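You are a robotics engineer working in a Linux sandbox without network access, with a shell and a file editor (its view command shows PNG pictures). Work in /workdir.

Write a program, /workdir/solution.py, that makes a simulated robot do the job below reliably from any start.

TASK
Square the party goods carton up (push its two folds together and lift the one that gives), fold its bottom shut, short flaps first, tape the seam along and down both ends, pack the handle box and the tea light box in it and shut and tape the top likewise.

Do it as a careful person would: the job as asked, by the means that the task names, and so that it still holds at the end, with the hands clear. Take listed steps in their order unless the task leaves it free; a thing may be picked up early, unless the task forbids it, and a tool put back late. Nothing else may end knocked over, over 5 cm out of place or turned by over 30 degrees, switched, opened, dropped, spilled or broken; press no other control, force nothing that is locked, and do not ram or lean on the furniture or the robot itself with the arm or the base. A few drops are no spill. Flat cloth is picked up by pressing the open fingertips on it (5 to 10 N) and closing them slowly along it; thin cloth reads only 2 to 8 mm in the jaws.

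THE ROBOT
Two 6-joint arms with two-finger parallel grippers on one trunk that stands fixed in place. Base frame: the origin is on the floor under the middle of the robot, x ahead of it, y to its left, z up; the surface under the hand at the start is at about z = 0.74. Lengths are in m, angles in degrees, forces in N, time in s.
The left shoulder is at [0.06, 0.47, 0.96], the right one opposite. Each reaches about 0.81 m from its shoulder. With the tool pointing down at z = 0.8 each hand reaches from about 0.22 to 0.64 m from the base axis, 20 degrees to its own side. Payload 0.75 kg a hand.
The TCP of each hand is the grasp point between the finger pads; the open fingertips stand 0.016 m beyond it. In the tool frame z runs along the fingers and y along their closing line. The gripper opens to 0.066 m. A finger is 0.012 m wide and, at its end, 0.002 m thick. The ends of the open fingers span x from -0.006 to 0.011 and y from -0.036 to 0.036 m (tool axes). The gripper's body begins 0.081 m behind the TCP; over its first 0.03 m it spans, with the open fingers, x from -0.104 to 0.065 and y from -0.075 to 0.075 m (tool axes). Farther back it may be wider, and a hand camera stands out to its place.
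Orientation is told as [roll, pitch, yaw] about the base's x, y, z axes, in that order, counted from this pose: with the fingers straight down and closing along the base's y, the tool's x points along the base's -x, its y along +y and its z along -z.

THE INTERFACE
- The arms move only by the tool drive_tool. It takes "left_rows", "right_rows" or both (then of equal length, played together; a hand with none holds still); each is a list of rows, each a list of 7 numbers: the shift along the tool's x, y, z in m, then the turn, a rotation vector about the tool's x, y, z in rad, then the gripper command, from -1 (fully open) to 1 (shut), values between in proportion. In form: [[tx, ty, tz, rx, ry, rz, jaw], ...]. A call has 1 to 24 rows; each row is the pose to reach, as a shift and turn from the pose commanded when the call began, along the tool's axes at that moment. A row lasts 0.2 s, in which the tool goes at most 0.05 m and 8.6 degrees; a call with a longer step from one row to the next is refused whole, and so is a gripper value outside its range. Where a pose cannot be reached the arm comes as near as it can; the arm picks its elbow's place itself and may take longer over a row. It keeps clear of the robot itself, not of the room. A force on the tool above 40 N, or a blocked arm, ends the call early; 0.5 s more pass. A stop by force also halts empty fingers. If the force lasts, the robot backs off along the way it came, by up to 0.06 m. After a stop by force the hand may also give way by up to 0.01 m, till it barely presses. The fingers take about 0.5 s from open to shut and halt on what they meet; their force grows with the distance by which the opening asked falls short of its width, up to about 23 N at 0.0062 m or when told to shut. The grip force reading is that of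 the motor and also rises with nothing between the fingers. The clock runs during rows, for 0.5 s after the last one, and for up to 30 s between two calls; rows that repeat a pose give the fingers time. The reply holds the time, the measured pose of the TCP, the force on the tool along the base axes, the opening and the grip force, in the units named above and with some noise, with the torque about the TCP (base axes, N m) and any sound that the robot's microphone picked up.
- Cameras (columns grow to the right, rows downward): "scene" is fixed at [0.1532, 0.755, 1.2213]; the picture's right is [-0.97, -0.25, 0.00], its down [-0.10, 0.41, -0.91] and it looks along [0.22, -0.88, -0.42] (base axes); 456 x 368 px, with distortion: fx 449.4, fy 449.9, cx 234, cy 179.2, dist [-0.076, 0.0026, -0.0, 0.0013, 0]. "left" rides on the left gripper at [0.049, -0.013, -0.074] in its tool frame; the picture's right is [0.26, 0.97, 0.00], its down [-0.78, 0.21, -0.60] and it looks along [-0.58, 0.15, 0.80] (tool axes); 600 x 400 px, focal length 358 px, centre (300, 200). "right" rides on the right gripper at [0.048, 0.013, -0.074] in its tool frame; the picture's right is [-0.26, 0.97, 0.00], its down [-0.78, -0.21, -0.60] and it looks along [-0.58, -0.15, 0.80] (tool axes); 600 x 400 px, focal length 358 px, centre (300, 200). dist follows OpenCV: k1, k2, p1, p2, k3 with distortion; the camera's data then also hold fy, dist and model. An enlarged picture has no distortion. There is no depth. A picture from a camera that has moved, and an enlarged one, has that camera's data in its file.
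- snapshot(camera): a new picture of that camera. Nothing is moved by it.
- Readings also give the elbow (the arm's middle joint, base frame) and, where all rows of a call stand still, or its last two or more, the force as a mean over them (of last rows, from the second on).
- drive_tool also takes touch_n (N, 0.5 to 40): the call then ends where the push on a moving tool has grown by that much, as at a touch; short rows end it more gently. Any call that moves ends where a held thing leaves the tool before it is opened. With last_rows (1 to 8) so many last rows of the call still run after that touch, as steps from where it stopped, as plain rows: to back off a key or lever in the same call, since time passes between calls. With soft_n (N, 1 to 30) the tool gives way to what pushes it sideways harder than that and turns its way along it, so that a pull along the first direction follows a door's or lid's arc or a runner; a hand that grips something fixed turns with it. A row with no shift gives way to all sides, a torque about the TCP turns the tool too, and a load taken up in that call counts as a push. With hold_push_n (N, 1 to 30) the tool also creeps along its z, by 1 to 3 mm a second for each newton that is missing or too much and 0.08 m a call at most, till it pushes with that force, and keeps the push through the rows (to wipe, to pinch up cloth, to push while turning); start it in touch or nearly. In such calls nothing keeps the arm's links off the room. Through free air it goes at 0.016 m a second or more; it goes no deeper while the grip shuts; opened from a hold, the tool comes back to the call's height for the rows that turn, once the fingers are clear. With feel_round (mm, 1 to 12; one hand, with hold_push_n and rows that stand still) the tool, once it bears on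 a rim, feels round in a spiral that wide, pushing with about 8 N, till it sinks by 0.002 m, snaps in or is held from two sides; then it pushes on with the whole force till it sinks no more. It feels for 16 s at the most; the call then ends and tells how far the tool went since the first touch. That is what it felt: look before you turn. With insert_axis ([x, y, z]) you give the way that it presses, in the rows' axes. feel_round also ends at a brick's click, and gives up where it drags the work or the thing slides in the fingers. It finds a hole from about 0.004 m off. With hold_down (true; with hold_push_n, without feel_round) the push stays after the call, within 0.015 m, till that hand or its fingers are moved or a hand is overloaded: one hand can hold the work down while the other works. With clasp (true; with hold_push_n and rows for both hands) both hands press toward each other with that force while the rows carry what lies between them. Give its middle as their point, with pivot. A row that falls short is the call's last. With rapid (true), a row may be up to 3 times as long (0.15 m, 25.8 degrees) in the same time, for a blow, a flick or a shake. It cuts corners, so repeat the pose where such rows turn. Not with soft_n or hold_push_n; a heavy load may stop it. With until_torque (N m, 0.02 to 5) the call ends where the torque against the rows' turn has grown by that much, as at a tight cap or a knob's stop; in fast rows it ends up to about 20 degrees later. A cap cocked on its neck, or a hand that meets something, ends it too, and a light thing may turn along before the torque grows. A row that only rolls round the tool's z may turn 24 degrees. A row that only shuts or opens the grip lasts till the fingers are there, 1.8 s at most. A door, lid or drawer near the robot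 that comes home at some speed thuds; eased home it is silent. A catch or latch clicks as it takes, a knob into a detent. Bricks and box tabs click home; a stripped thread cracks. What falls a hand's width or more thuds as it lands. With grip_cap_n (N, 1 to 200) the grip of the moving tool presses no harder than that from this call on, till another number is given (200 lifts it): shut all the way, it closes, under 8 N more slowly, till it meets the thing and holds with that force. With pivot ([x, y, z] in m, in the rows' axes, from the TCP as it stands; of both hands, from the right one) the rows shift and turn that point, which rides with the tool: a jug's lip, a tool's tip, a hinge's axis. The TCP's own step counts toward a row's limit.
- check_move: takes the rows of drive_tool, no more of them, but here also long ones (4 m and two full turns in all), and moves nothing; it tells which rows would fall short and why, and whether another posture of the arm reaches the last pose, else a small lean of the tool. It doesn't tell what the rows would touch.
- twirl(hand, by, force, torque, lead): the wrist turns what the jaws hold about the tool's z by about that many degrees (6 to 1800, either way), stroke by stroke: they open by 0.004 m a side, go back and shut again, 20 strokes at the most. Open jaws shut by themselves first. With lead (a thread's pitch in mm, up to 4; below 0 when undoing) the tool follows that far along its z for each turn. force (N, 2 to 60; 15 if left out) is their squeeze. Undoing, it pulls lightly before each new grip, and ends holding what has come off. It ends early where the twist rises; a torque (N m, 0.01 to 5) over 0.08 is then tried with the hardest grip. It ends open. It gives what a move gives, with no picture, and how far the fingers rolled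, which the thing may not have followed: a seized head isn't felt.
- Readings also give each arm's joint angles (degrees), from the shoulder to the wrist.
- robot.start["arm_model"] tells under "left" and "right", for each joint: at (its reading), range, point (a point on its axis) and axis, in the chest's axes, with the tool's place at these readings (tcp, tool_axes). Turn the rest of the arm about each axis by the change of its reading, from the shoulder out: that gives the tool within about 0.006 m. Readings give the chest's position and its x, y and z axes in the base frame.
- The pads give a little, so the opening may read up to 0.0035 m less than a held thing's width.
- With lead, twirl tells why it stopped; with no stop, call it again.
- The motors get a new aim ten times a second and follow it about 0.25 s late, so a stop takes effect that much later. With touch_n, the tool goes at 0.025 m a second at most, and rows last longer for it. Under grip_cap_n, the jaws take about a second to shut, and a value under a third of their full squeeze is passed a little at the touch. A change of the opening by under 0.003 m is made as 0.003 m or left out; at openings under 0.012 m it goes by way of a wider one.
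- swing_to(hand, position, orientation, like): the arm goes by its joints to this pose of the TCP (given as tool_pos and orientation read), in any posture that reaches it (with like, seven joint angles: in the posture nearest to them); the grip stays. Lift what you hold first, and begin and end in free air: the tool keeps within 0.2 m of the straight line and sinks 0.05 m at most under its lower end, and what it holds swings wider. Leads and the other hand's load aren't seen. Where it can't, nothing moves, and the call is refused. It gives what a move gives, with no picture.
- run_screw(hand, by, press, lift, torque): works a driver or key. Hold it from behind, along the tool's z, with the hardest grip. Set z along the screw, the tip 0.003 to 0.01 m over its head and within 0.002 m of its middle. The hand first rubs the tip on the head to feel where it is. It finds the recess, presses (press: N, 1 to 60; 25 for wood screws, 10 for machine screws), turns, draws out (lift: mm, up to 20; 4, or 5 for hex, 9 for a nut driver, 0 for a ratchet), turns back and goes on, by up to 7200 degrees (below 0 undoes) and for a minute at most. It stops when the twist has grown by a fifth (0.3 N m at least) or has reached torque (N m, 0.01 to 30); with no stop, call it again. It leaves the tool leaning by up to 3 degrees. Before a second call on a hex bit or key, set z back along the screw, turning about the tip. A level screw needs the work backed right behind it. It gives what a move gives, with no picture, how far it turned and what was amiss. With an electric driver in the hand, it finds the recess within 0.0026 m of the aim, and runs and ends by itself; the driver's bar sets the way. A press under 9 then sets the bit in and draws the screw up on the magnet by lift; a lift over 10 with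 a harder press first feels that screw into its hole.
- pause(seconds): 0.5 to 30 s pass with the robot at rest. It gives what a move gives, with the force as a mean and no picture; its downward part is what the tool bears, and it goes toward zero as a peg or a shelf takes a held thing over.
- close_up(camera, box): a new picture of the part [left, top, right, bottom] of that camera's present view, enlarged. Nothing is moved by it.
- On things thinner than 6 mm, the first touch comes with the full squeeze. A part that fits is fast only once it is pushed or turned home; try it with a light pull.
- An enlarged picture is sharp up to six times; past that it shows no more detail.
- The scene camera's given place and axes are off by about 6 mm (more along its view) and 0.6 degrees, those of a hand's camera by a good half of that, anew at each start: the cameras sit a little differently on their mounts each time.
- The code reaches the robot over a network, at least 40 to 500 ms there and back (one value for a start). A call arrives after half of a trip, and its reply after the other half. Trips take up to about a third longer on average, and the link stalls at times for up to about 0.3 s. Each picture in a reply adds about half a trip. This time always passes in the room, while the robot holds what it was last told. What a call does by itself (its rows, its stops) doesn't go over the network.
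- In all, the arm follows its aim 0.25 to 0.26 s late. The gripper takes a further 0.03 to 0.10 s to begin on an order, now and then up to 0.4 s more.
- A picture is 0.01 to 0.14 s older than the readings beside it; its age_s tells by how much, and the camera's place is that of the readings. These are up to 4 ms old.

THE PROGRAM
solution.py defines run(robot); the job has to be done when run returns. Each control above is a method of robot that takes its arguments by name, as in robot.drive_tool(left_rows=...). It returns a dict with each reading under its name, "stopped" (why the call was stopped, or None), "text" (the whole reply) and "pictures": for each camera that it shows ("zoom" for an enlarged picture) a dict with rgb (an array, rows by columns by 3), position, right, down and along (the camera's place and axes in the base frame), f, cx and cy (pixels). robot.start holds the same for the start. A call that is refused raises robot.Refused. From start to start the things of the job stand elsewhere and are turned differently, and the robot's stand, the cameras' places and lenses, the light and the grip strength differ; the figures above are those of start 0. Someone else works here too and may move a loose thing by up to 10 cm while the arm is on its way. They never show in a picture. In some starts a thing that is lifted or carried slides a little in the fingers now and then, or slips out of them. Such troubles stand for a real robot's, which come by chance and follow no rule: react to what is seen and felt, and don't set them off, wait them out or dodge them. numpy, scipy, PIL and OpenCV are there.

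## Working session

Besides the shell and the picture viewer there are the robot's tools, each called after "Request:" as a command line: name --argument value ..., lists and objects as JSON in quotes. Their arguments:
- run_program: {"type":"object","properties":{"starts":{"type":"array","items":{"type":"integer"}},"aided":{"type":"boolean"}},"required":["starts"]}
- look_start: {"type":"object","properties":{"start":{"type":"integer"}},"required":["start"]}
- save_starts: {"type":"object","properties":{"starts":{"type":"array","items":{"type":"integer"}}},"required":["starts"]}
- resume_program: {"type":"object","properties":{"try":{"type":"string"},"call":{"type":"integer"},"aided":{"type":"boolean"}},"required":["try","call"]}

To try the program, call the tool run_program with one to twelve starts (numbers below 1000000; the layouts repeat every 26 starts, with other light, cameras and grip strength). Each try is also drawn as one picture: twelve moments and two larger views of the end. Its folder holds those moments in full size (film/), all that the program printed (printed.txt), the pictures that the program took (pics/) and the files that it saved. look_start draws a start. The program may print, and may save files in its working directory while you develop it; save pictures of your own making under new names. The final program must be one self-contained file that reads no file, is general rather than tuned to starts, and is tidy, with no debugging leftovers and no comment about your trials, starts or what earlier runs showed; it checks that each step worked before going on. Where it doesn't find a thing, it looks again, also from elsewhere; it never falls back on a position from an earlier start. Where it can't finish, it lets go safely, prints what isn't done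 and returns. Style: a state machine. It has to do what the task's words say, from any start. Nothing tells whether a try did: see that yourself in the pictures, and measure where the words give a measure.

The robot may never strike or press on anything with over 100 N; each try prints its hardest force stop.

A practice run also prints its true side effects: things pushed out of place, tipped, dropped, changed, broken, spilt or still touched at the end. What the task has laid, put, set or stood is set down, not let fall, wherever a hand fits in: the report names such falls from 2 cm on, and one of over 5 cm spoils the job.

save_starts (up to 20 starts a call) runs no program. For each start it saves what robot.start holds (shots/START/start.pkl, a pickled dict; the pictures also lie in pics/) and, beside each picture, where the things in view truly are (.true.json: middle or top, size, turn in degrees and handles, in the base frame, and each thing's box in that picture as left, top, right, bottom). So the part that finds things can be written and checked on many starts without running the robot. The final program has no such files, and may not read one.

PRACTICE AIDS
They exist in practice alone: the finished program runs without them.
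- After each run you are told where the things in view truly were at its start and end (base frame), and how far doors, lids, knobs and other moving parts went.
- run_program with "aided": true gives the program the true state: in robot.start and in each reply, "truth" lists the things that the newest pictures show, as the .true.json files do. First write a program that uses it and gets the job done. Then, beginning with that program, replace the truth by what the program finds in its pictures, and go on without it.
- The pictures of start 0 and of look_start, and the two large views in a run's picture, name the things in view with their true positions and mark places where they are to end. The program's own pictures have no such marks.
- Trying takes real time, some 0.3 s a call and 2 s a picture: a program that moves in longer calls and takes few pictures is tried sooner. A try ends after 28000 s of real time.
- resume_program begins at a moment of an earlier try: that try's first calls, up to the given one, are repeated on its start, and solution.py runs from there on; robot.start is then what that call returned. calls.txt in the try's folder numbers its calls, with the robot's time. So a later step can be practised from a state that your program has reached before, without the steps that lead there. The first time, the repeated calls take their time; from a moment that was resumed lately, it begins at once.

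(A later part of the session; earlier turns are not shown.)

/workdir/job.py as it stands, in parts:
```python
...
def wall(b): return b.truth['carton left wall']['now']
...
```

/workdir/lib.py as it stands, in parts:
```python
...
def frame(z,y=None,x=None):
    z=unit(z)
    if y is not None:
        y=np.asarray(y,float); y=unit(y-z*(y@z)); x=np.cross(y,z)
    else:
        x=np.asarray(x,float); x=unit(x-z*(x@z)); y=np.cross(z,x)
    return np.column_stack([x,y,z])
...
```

```bash
mkdir -p /workdir/src && cd /workdir && cat > src/a_base.py <<'E'
"""Erects the party goods carton, tapes its bottom, packs the two boxes and tapes its top.

The job is a state machine (see Job): each state looks, acts, checks its result and names the
next state. Lengths are in m, angles in degrees, forces in N, all in the robot's base frame.
"""
import itertools
import math
from collections import namedtuple

import cv2
import numpy as np
from scipy.spatial.transform import Rotation

TABLE = 0.74
HANDS = ("left", "right")

# The carton: outer half sizes, wall height, flap length, and the flat blank about its front wall.
HALF_LENGTH, HALF_WIDTH, WALL, FLAP, BOARD = 0.1235, 0.0885, 0.121, 0.085, 0.0035
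LEFT_FOLD, RIGHT_FOLD = 0.12, -0.29
RIM_INVERTED = TABLE + FLAP + WALL
RIM_UPRIGHT = TABLE + 2 * BOARD + WALL
BOX_SIZES = {"handle box": (0.15, 0.055, 0.038), "tea light box": (0.125, 0.045, 0.036)}


class Trouble(Exception):
    """A step did not work out."""


class Dropped(Trouble):
    """What the hand held has left it."""


# ---------------------------------------------------------------------------- geometry

def vec(*values):
    return np.array(values, float)


UP = vec(0, 0, 1)


def sind(angle):
    return math.sin(math.radians(angle))


def cosd(angle):
    return math.cos(math.radians(angle))


def wrap(angle, period=360):
    return (angle + period / 2) % period - period / 2


def unit(v):
    return np.asarray(v, float) / np.linalg.norm(v)


def heading(azimuth):
    return vec(cosd(azimuth), sind(azimuth), 0)


def azimuth_of(v):
    return math.degrees(math.atan2(v[1], v[0]))


def rot_x(angle):
    c, s = cosd(angle), sind(angle)
    return np.array([[1, 0, 0], [0, c, -s], [0, s, c]])


def rot_y(angle):
    c, s = cosd(angle), sind(angle)
    return np.array([[c, 0, s], [0, 1, 0], [-s, 0, c]])


def rot_z(angle):
    c, s = cosd(angle), sind(angle)
    return np.array([[c, -s, 0], [s, c, 0], [0, 0, 1]])


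def rotvec(matrix):
    return Rotation.from_matrix(matrix).as_rotvec()


def turned(vector):
    return Rotation.from_rotvec(vector).as_matrix()


class Place(namedtuple("Place", "x y yaw")):
    """Where a thing stands on the table."""

    def point(self, along=0.0, across=0.0, z=0.0):
        return vec(self.x, self.y, 0) + rot_z(self.yaw) @ vec(along, across, z)

    def local(self, point):
        return (point - self.point()) @ rot_z(self.yaw)

    def distance(self, other):
        return math.hypot(self.x - other.x, self.y - other.y)

    def toward(self, other, share):
        return Place(*(a + (b - a) * share for a, b in zip(self, other)))

    def corners(self, length, width):
        return np.array([self.point(a * length / 2, b * width / 2)
                         for a, b in ((1, 1), (-1, 1), (-1, -1), (1, -1))])


# ---------------------------------------------------------------------------- the arms

Pose = namedtuple("Pose", "p R jaw")
OPEN, SHUT = -1.0, 1.0
TIP = vec(0.003, 0, 0.016)
TOOL_DOWN = np.diag([-1.0, 1.0, -1.0])
SHOULDER = {"left": vec(0.06, 0.47, 0.96), "right": vec(0.06, -0.47, 0.96)}
MIRROR = {"left": -1.0, "right": 1.0}
UPPER_ARM, FOREARM, HAND = math.hypot(0.3, 0.06), 0.3, 0.1997
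ELBOW_OFFSET = math.degrees(math.atan2(0.06, 0.3))
WRIST_TO_TOOL = np.array([[0, 0, 1.0], [0, 1, 0], [-1, 0, 0]])
JOINT_LOW, JOINT_HIGH = vec(-175, -104, 2, -175, -105, -175), vec(175, 70, 178, 175, 126, 175)
STIFFNESS = vec(85, 240, 350, 140, 600, 20)


def jaw_for(width):
    return float(np.clip(1 - 2 * width / 0.066, OPEN, SHUT))


def leaning(azimuth, tilt, roll=0):
    """Tool axes with the wrist leaning by tilt toward azimuth and the closing line level.

    With roll 0 the hand's camera is on the lower side, with roll 180 on the upper side.
    """
    return rot_z(azimuth + 180) @ rot_y(-tilt) @ TOOL_DOWN @ rot_z(roll)


def tip_at(point, axes, jaw):
    return Pose(point - axes @ TIP, axes, jaw)


def shifted(pose, shift):
    return pose._replace(p=pose.p + shift)


def forward(hand, q):
    """The tool's place and axes at the joint angles q."""
    side = MIRROR[hand]
    base = rot_z(side * q[0])
    forearm = base @ rot_y(q[1] + q[2] - 90)
    wrist = SHOULDER[hand] + base @ rot_y(q[1] + ELBOW_OFFSET) @ UP * UPPER_ARM + forearm[:, 0] * FOREARM
    axes = forearm @ rot_x(side * q[3]) @ rot_y(q[4]) @ rot_x(side * q[5]) @ WRIST_TO_TOOL
    return wrist + axes[:, 2] * HAND, axes


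def stretch(hand, pose):
    """How far the wrist is from the shoulder."""
    return np.linalg.norm(pose.p - pose.R[:, 2] * HAND - SHOULDER[hand])


def posture(hand, pose, margin=0.0):
    """The joint angles for a pose, with the wrist bent forward, or None where it is out of reach."""
    side, reach = MIRROR[hand], stretch(hand, pose)
    if not 0.1 < reach < UPPER_ARM + FOREARM - 1e-4:
        return None
    wrist = pose.p - pose.R[:, 2] * HAND - SHOULDER[hand]
    at_shoulder = math.acos((UPPER_ARM ** 2 + reach ** 2 - FOREARM ** 2) / (2 * UPPER_ARM * reach))
    at_elbow = math.acos((UPPER_ARM ** 2 + FOREARM ** 2 - reach ** 2) / (2 * UPPER_ARM * FOREARM))
    swing = azimuth_of(wrist)
    lift = math.degrees(math.atan2(math.hypot(*wrist[:2]), wrist[2]) - at_shoulder) - ELBOW_OFFSET
    bend = 180 - math.degrees(at_elbow) + ELBOW_OFFSET
    m = (rot_z(swing) @ rot_y(lift + bend - 90)).T @ pose.R @ WRIST_TO_TOOL.T
    q = vec(side * swing, lift, bend, side * math.degrees(math.atan2(m[1, 0], -m[2, 0])),
            math.degrees(math.acos(np.clip(m[0, 0], -1, 1))), side * math.degrees(math.atan2(m[0, 1], m[0, 2])))
    return q if min((q - JOINT_LOW).min(), (JOINT_HIGH - q).min()) >= margin else None


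def within_reach(hand, *poses):
    """Whether the arm takes all these poses with something to spare."""
    postures = [posture(hand, pose, 4) for pose in poses]
    return (all(q is not None and q[4] > 12 for q in postures)
            and all(stretch(hand, pose) < 0.596 for pose in poses)
            and all(np.abs(a - b).max() < 120 for a, b in zip(postures, postures[1:])))


def pushing(hand, pose, force):
    """The command at which the soft joints hold the fingertips at pose while they exert force."""
    q = posture(hand, pose, -10)
    if q is None:
        raise Trouble(f"the {hand} hand cannot reach where it has to push")

    def tip(angles):
        p, axes = forward(hand, angles)
        return p + axes @ TIP

    jacobian = np.array([tip(q + 0.01 * e) - tip(q) for e in np.eye(6)]) / math.radians(0.01)
    return Pose(*forward(hand, q + np.degrees(jacobian @ force / STIFFNESS)), pose.jaw)


class Arms:
    """Drives the hands through poses in the base frame and keeps the latest readings."""

    def __init__(self, robot):
        self.robot = robot
        self.readings = robot.start
        self.heard = ""
        self.command = {hand: self.pose(hand, OPEN) for hand in HANDS}

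    def call(self, tool, **arguments):
        try:
            reply = getattr(self.robot, tool)(**arguments)
        except self.robot.Refused as refusal:
            raise Trouble(f"the robot refused: {refusal}") from refusal
        if "left_tool_pos" in reply:
            self.readings = reply
        self.heard += " ".join(line for line in reply["text"].splitlines() if line.startswith("heard"))
        return reply

    def listen(self):
        """The sounds since the last time of asking."""
        heard, self.heard = self.heard, ""
        return heard

    def pose(self, hand, jaw=None):
        turn = Rotation.from_euler("xyz", self.readings[hand + "_orientation"], degrees=True)
        return Pose(vec(*self.readings[hand + "_tool_pos"]), turn.as_matrix() @ TOOL_DOWN, jaw)

    def tip(self, hand):
        pose = self.pose(hand)
        return pose.p + pose.R @ TIP

    def width(self, hand):
        return self.readings[hand + "_width"]

    def torque(self, hand):
        return vec(*self.readings[hand + "_ft_torque"])

    def move(self, left=None, right=None, step=0.035, turn=7.0, hold=1, **options):
        """Goes in straight lines through a pose, or a list of poses, for each hand that is given."""
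        paths = {hand: path if isinstance(path, list) else [path]
                 for hand, path in zip(HANDS, (left, right)) if path is not None}
        rows = {hand: [self.command[hand]] for hand in paths}
        for index in range(max(len(path) for path in paths.values())):
            legs = {}
            for hand, path in paths.items():
                start, goal = rows[hand][-1], path[min(index, len(path) - 1)]
                legs[hand] = start, goal, rotvec(start.R.T @ goal.R)
            count = max(max(np.linalg.norm(goal.p - start.p) / step, math.degrees(np.linalg.norm(arc)) / turn)
                        for start, goal, arc in legs.values())
            count = max(1, math.ceil(count - 1e-6))
            for hand, (start, goal, arc) in legs.items():
                rows[hand] += [Pose(start.p + (goal.p - start.p) * share, start.R @ turned(arc * share), goal.jaw)
                               for share in np.arange(1, count + 1) / count]
        rows = {hand: poses[1:] + poses[-1:] * hold for hand, poses in rows.items()}
        for hand, poses in rows.items():
            if posture(hand, poses[-1]) is None:
                raise Trouble(f"the {hand} hand cannot reach {poses[-1].p.round(3)}")
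        for first in range(0, len(next(iter(rows.values()))), 24):
            self.drive({hand: poses[first:first + 24] for hand, poses in rows.items()}, options)

    def drive(self, rows, options):
        arguments = dict(options)
        for hand, poses in rows.items():
            p, axes, _ = self.command[hand]
            arguments[hand + "_rows"] = [
                [float(v) for v in (*((pose.p - p) @ axes), *rotvec(axes.T @ pose.R), pose.jaw)] for pose in poses]
        reply = self.call("drive_tool", **arguments)
        stop = reply["stopped"] or next((line for line in reply["text"].splitlines() if "out of reach" in line), None)
        for hand, poses in rows.items():
            self.command[hand] = self.pose(hand, poses[-1].jaw) if stop else poses[-1]
        if stop:
            raise (Dropped if "left the tool" in stop else Trouble)(stop.split(";")[0])

    def swing(self, left=None, right=None, step=0.035, turn=7.0):
        """Goes by the joints to a pose for each hand that is given."""
        goals = {hand: goal for hand, goal in zip(HANDS, (left, right)) if goal is not None}
        ends = {}
        for hand, goal in goals.items():
            start, end = posture(hand, self.command[hand], -10), posture(hand, goal)
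            if start is None:
                start = np.delete(self.readings[hand + "_joint angles"], 2)
            if end is None:
                raise Trouble(f"the {hand} hand cannot reach {goal.p.round(3)}")
            ends[hand] = start, end
        for count in itertools.count(2):
            paths = {hand: [Pose(*forward(hand, start + (end - start) * share), goals[hand].jaw)
                            for share in np.linspace(0, 1, count + 1)] for hand, (start, end) in ends.items()}
            if all(np.linalg.norm(b.p - a.p) < step and math.degrees(np.linalg.norm(rotvec(a.R.T @ b.R))) < turn
                   for path in paths.values() for a, b in zip(path, path[1:])):
                break
        self.move(**{hand: path[1:] for hand, path in paths.items()}, step=step, turn=turn)

    def settle(self, axes=(1, 1, 1), tolerance=0.0015, **goals):
        """Corrects the commands till the hands read where they should; returns the corrections."""
        for _ in range(4):
            errors = {hand: (goal.p - self.pose(hand).p) * axes for hand, goal in goals.items()}
            if all(np.abs(error).max() < tolerance for error in errors.values()):
                break
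            self.move(**{hand: shifted(self.command[hand], np.clip(error, -0.012, 0.012))
                         for hand, error in errors.items()})
        return {hand: self.command[hand].p - goal.p for hand, goal in goals.items()}

    def grip(self, hand, jaw, hold=3, **options):
        self.move(**{hand: self.command[hand]._replace(jaw=jaw)}, hold=hold, **options)
E
python3 - <<'E'
import sys; sys.path.insert(0,'/workdir/src'); sys.path.insert(0,'/workdir')
from a_base import *
import j2
np.set_printoptions(precision=4,suppress=True)
print(np.abs(leaning(77,40,30)-j2.hand(77,40,30)).max())
for h,p,R,F in (('left',vec(0.39,0.095,0.739),rot_x(-30)@TOOL_DOWN,vec(0,-20,-8)),('right',vec(0.39,-0.315,0.747),rot_x(28)@TOOL_DOWN,vec(0,20,0)),('left',vec(0.39,0.03,0.739),rot_x(-30)@TOOL_DOWN,vec(0,-20,-8)),('right',vec(0.39,-0.38,0.747),rot_x(28)@TOOL_DOWN,vec(0,20,0)),
   ('left',vec(0.4,0.055,0.84),leaning(90,70),vec(0,-12,0)),('right',vec(0.4,-0.185,0.84),leaning(270,70),vec(0,12,0)),('left',vec(0.39,-0.06,0.947),leaning(80,50),vec(0,0,-18))):
    P=tip_at(p,R,1); Q=pushing(h,P,F); print(h,posture(h,P).round(),((Q.p+Q.R@TIP-p)*1e3).round(1))
E
```

```text
4.440892098500626e-16
left [ 39.  39. 101.  51.  30.  -4.] [-28.2 -27.3   0.5]
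right [  9.  27. 123.  52.  36. -35.] [-10.4  27.4   2.6]
left [45. 44. 89. 43. 32. 11.] [-33.6 -27.2   0.5]
right [ -2.  27. 124.  47.  40. -42.] [-8.1 27.1  0.6]
left [  32.   37.  108.  105.   55. -144.] [-18.2 -17.3   3.8]
right [  14.   32.  120.   92.   66. -150.] [-12.6  16.5   1.6]
left [ 46.  36.  69.  51.  53. -78.] [ -3.6   6.2 -37.3]
```

```bash
cd /workdir; ls; ls src; cat src/a_base.py
```

```text
__pycache__
dev.py
dry.py
j2.py
job.py
lay.py
lib.py
mont.py
pics
runs
shots
solution.py
src
start0
view
a_base.py
"""Erects the party goods carton, tapes its bottom, packs the two boxes and tapes its top.

The job is a state machine (see Job): each state looks, acts, checks its result and names the
next state. Lengths are in m, angles in degrees, forces in N, all in the robot's base frame.
"""
import itertools
import math
from collections import namedtuple

import cv2
import numpy as np
from scipy.spatial.transform import Rotation

TABLE = 0.74
HANDS = ("left", "right")

# The carton: outer half sizes, wall height, flap length, and the flat blank about its front wall.
HALF_LENGTH, HALF_WIDTH, WALL, FLAP, BOARD = 0.1235, 0.0885, 0.121, 0.085, 0.0035
LEFT_FOLD, RIGHT_FOLD = 0.12, -0.29
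RIM_INVERTED = TABLE + FLAP + WALL
RIM_UPRIGHT = TABLE + 2 * BOARD + WALL
BOX_SIZES = {"handle box": (0.15, 0.055, 0.038), "tea light box": (0.125, 0.045, 0.036)}


class Trouble(Exception):
    """A step did not work out."""


class Dropped(Trouble):
    """What the hand held has left it."""


# ---------------------------------------------------------------------------- geometry

def vec(*values):
    return np.array(values, float)


UP = vec(0, 0, 1)


def sind(angle):
    return math.sin(math.radians(angle))


def cosd(angle):
    return math.cos(math.radians(angle))


def wrap(angle, period=360):
    return (angle + period / 2) % period - period / 2


def unit(v):
    return np.asarray(v, float) / np.linalg.norm(v)


def heading(azimuth):
    return vec(cosd(azimuth), sind(azimuth), 0)


def azimuth_of(v):
    return math.degrees(math.atan2(v[1], v[0]))


def rot_x(angle):
    c, s = cosd(angle), sind(angle)
    return np.array([[1, 0, 0], [0, c, -s], [0, s, c]])


def rot_y(angle):
    c, s = cosd(angle), sind(angle)
    return np.array([[c, 0, s], [0, 1, 0], [-s, 0, c]])


def rot_z(angle):
    c, s = cosd(angle), sind(angle)
    return np.array([[c, -s, 0], [s, c, 0], [0, 0, 1]])


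def rotvec(matrix):
    return Rotation.from_matrix(matrix).as_rotvec()


def turned(vector):
    return Rotation.from_rotvec(vector).as_matrix()


class Place(namedtuple("Place", "x y yaw")):
    """Where a thing stands on the table."""

    def point(self, along=0.0, across=0.0, z=0.0):
        return vec(self.x, self.y, 0) + rot_z(self.yaw) @ vec(along, across, z)

    def local(self, point):
        return (point - self.point()) @ rot_z(self.yaw)

    def distance(self, other):
        return math.hypot(self.x - other.x, self.y - other.y)

    def toward(self, other, share):
        return Place(*(a + (b - a) * share for a, b in zip(self, other)))

    def corners(self, length, width):
        return np.array([self.point(a * length / 2, b * width / 2)
                         for a, b in ((1, 1), (-1, 1), (-1, -1), (1, -1))])


# ---------------------------------------------------------------------------- the arms

Pose = namedtuple("Pose", "p R jaw")
OPEN, SHUT = -1.0, 1.0
TIP = vec(0.003, 0, 0.016)
TOOL_DOWN = np.diag([-1.0, 1.0, -1.0])
SHOULDER = {"left": vec(0.06, 0.47, 0.96), "right": vec(0.06, -0.47, 0.96)}
MIRROR = {"left": -1.0, "right": 1.0}
UPPER_ARM, FOREARM, HAND = math.hypot(0.3, 0.06), 0.3, 0.1997
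ELBOW_OFFSET = math.degrees(math.atan2(0.06, 0.3))
WRIST_TO_TOOL = np.array([[0, 0, 1.0], [0, 1, 0], [-1, 0, 0]])
JOINT_LOW, JOINT_HIGH = vec(-175, -104, 2, -175, -105, -175), vec(175, 70, 178, 175, 126, 175)
STIFFNESS = vec(85, 240, 350, 140, 600, 20)


def jaw_for(width):
    return float(np.clip(1 - 2 * width / 0.066, OPEN, SHUT))


def leaning(azimuth, tilt, roll=0):
    """Tool axes with the wrist leaning by tilt toward azimuth and the closing line level.

    With roll 0 the hand's camera is on the lower side, with roll 180 on the upper side.
    """
    return rot_z(azimuth + 180) @ rot_y(-tilt) @ TOOL_DOWN @ rot_z(roll)


def tip_at(point, axes, jaw):
    return Pose(point - axes @ TIP, axes, jaw)


def shifted(pose, shift):
    return pose._replace(p=pose.p + shift)


def forward(hand, q):
    """The tool's place and axes at the joint angles q."""
    side = MIRROR[hand]
    base = rot_z(side * q[0])
    forearm = base @ rot_y(q[1] + q[2] - 90)
    wrist = SHOULDER[hand] + base @ rot_y(q[1] + ELBOW_OFFSET) @ UP * UPPER_ARM + forearm[:, 0] * FOREARM
    axes = forearm @ rot_x(side * q[3]) @ rot_y(q[4]) @ rot_x(side * q[5]) @ WRIST_TO_TOOL
    return wrist + axes[:, 2] * HAND, axes


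def stretch(hand, pose):
    """How far the wrist is from the shoulder."""
    return np.linalg.norm(pose.p - pose.R[:, 2] * HAND - SHOULDER[hand])


def posture(hand, pose, margin=0.0):
    """The joint angles for a pose, with the wrist bent forward, or None where it is out of reach."""
    side, reach = MIRROR[hand], stretch(hand, pose)
    if not 0.1 < reach < UPPER_ARM + FOREARM - 1e-4:
        return None
    wrist = pose.p - pose.R[:, 2] * HAND - SHOULDER[hand]
    at_shoulder = math.acos((UPPER_ARM ** 2 + reach ** 2 - FOREARM ** 2) / (2 * UPPER_ARM * reach))
    at_elbow = math.acos((UPPER_ARM ** 2 + FOREARM ** 2 - reach ** 2) / (2 * UPPER_ARM * FOREARM))
    swing = azimuth_of(wrist)
    lift = math.degrees(math.atan2(math.hypot(*wrist[:2]), wrist[2]) - at_shoulder) - ELBOW_OFFSET
    bend = 180 - math.degrees(at_elbow) + ELBOW_OFFSET
    m = (rot_z(swing) @ rot_y(lift + bend - 90)).T @ pose.R @ WRIST_TO_TOOL.T
    q = vec(side * swing, lift, bend, side * math.degrees(math.atan2(m[1, 0], -m[2, 0])),
            math.degrees(math.acos(np.clip(m[0, 0], -1, 1))), side * math.degrees(math.atan2(m[0, 1], m[0, 2])))
    return q if min((q - JOINT_LOW).min(), (JOINT_HIGH - q).min()) >= margin else None


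def within_reach(hand, *poses):
    """Whether the arm takes all these poses with something to spare."""
    postures = [posture(hand, pose, 4) for pose in poses]
    return (all(q is not None and q[4] > 12 for q in postures)
            and all(stretch(hand, pose) < 0.596 for pose in poses)
            and all(np.abs(a - b).max() < 120 for a, b in zip(postures, postures[1:])))


def pushing(hand, pose, force):
    """The command at which the soft joints hold the fingertips at pose while they exert force."""
    q = posture(hand, pose, -10)
    if q is None:
        raise Trouble(f"the {hand} hand cannot reach where it has to push")

    def tip(angles):
        p, axes = forward(hand, angles)
        return p + axes @ TIP

    jacobian = np.array([tip(q + 0.01 * e) - tip(q) for e in np.eye(6)]) / math.radians(0.01)
    return Pose(*forward(hand, q + np.degrees(jacobian @ force / STIFFNESS)), pose.jaw)


class Arms:
    """Drives the hands through poses in the base frame and keeps the latest readings."""

    def __init__(self, robot):
        self.robot = robot
        self.readings = robot.start
        self.heard = ""
        self.command = {hand: self.pose(hand, OPEN) for hand in HANDS}

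    def call(self, tool, **arguments):
        try:
            reply = getattr(self.robot, tool)(**arguments)
        except self.robot.Refused as refusal:
            raise Trouble(f"the robot refused: {refusal}") from refusal
        if "left_tool_pos" in reply:
            self.readings = reply
        self.heard += " ".join(line for line in reply["text"].splitlines() if line.startswith("heard"))
        return reply

    def listen(self):
        """The sounds since the last time of asking."""
        heard, self.heard = self.heard, ""
        return heard

    def pose(self, hand, jaw=None):
        turn = Rotation.from_euler("xyz", self.readings[hand + "_orientation"], degrees=True)
        return Pose(vec(*self.readings[hand + "_tool_pos"]), turn.as_matrix() @ TOOL_DOWN, jaw)

    def tip(self, hand):
        pose = self.pose(hand)
        return pose.p + pose.R @ TIP

    def width(self, hand):
        return self.readings[hand + "_width"]

    def torque(self, hand):
        return vec(*self.readings[hand + "_ft_torque"])

    def move(self, left=None, right=None, step=0.035, turn=7.0, hold=1, **options):
        """Goes in straight lines through a pose, or a list of poses, for each hand that is given."""
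        paths = {hand: path if isinstance(path, list) else [path]
                 for hand, path in zip(HANDS, (left, right)) if path is not None}
        rows = {hand: [self.command[hand]] for hand in paths}
        for index in range(max(len(path) for path in paths.values())):
            legs = {}
            for hand, path in paths.items():
                start, goal = rows[hand][-1], path[min(index, len(path) - 1)]
                legs[hand] = start, goal, rotvec(start.R.T @ goal.R)
            count = max(max(np.linalg.norm(goal.p - start.p) / step, math.degrees(np.linalg.norm(arc)) / turn)
                        for start, goal, arc in legs.values())
            count = max(1, math.ceil(count - 1e-6))
            for hand, (start, goal, arc) in legs.items():
                rows[hand] += [Pose(start.p + (goal.p - start.p) * share, start.R @ turned(arc * share), goal.jaw)
                               for share in np.arange(1, count + 1) / count]
        rows = {hand: poses[1:] + poses[-1:] * hold for hand, poses in rows.items()}
        for hand, poses in rows.items():
            if posture(hand, poses[-1]) is None:
                raise Trouble(f"the {hand} hand cannot reach {poses[-1].p.round(3)}")
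        for first in range(0, len(next(iter(rows.values()))), 24):
            self.drive({hand: poses[first:first + 24] for hand, poses in rows.items()}, options)

    def drive(self, rows, options):
        arguments = dict(options)
        for hand, poses in rows.items():
            p, axes, _ = self.command[hand]
            arguments[hand + "_rows"] = [
                [float(v) for v in (*((pose.p - p) @ axes), *rotvec(axes.T @ pose.R), pose.jaw)] for pose in poses]
        reply = self.call("drive_tool", **arguments)
        stop = reply["stopped"] or next((line for line in reply["text"].splitlines() if "out of reach" in line), None)
        for hand, poses in rows.items():
            self.command[hand] = self.pose(hand, poses[-1].jaw) if stop else poses[-1]
        if stop:
            raise (Dropped if "left the tool" in stop else Trouble)(stop.split(";")[0])

    def swing(self, left=None, right=None, step=0.035, turn=7.0):
        """Goes by the joints to a pose for each hand that is given."""
        goals = {hand: goal for hand, goal in zip(HANDS, (left, right)) if goal is not None}
        ends = {}
        for hand, goal in goals.items():
            start, end = posture(hand, self.command[hand], -10), posture(hand, goal)
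            if start is None:
                start = np.delete(self.readings[hand + "_joint angles"], 2)
            if end is None:
                raise Trouble(f"the {hand} hand cannot reach {goal.p.round(3)}")
            ends[hand] = start, end
        for count in itertools.count(2):
            paths = {hand: [Pose(*forward(hand, start + (end - start) * share), goals[hand].jaw)
                            for share in np.linspace(0, 1, count + 1)] for hand, (start, end) in ends.items()}
            if all(np.linalg.norm(b.p - a.p) < step and math.degrees(np.linalg.norm(rotvec(a.R.T @ b.R))) < turn
                   for path in paths.values() for a, b in zip(path, path[1:])):
                break
        self.move(**{hand: path[1:] for hand, path in paths.items()}, step=step, turn=turn)

    def settle(self, axes=(1, 1, 1), tolerance=0.0015, **goals):
        """Corrects the commands till the hands read where they should; returns the corrections."""
        for _ in range(4):
            errors = {hand: (goal.p - self.pose(hand).p) * axes for hand, goal in goals.items()}
            if all(np.abs(error).max() < tolerance for error in errors.values()):
                break
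            self.move(**{hand: shifted(self.command[hand], np.clip(error, -0.012, 0.012))
                         for hand, error in errors.items()})
        return {hand: self.command[hand].p - goal.p for hand, goal in goals.items()}

    def grip(self, hand, jaw, hold=3, **options):
        self.move(**{hand: self.command[hand]._replace(jaw=jaw)}, hold=hold, **options)
```

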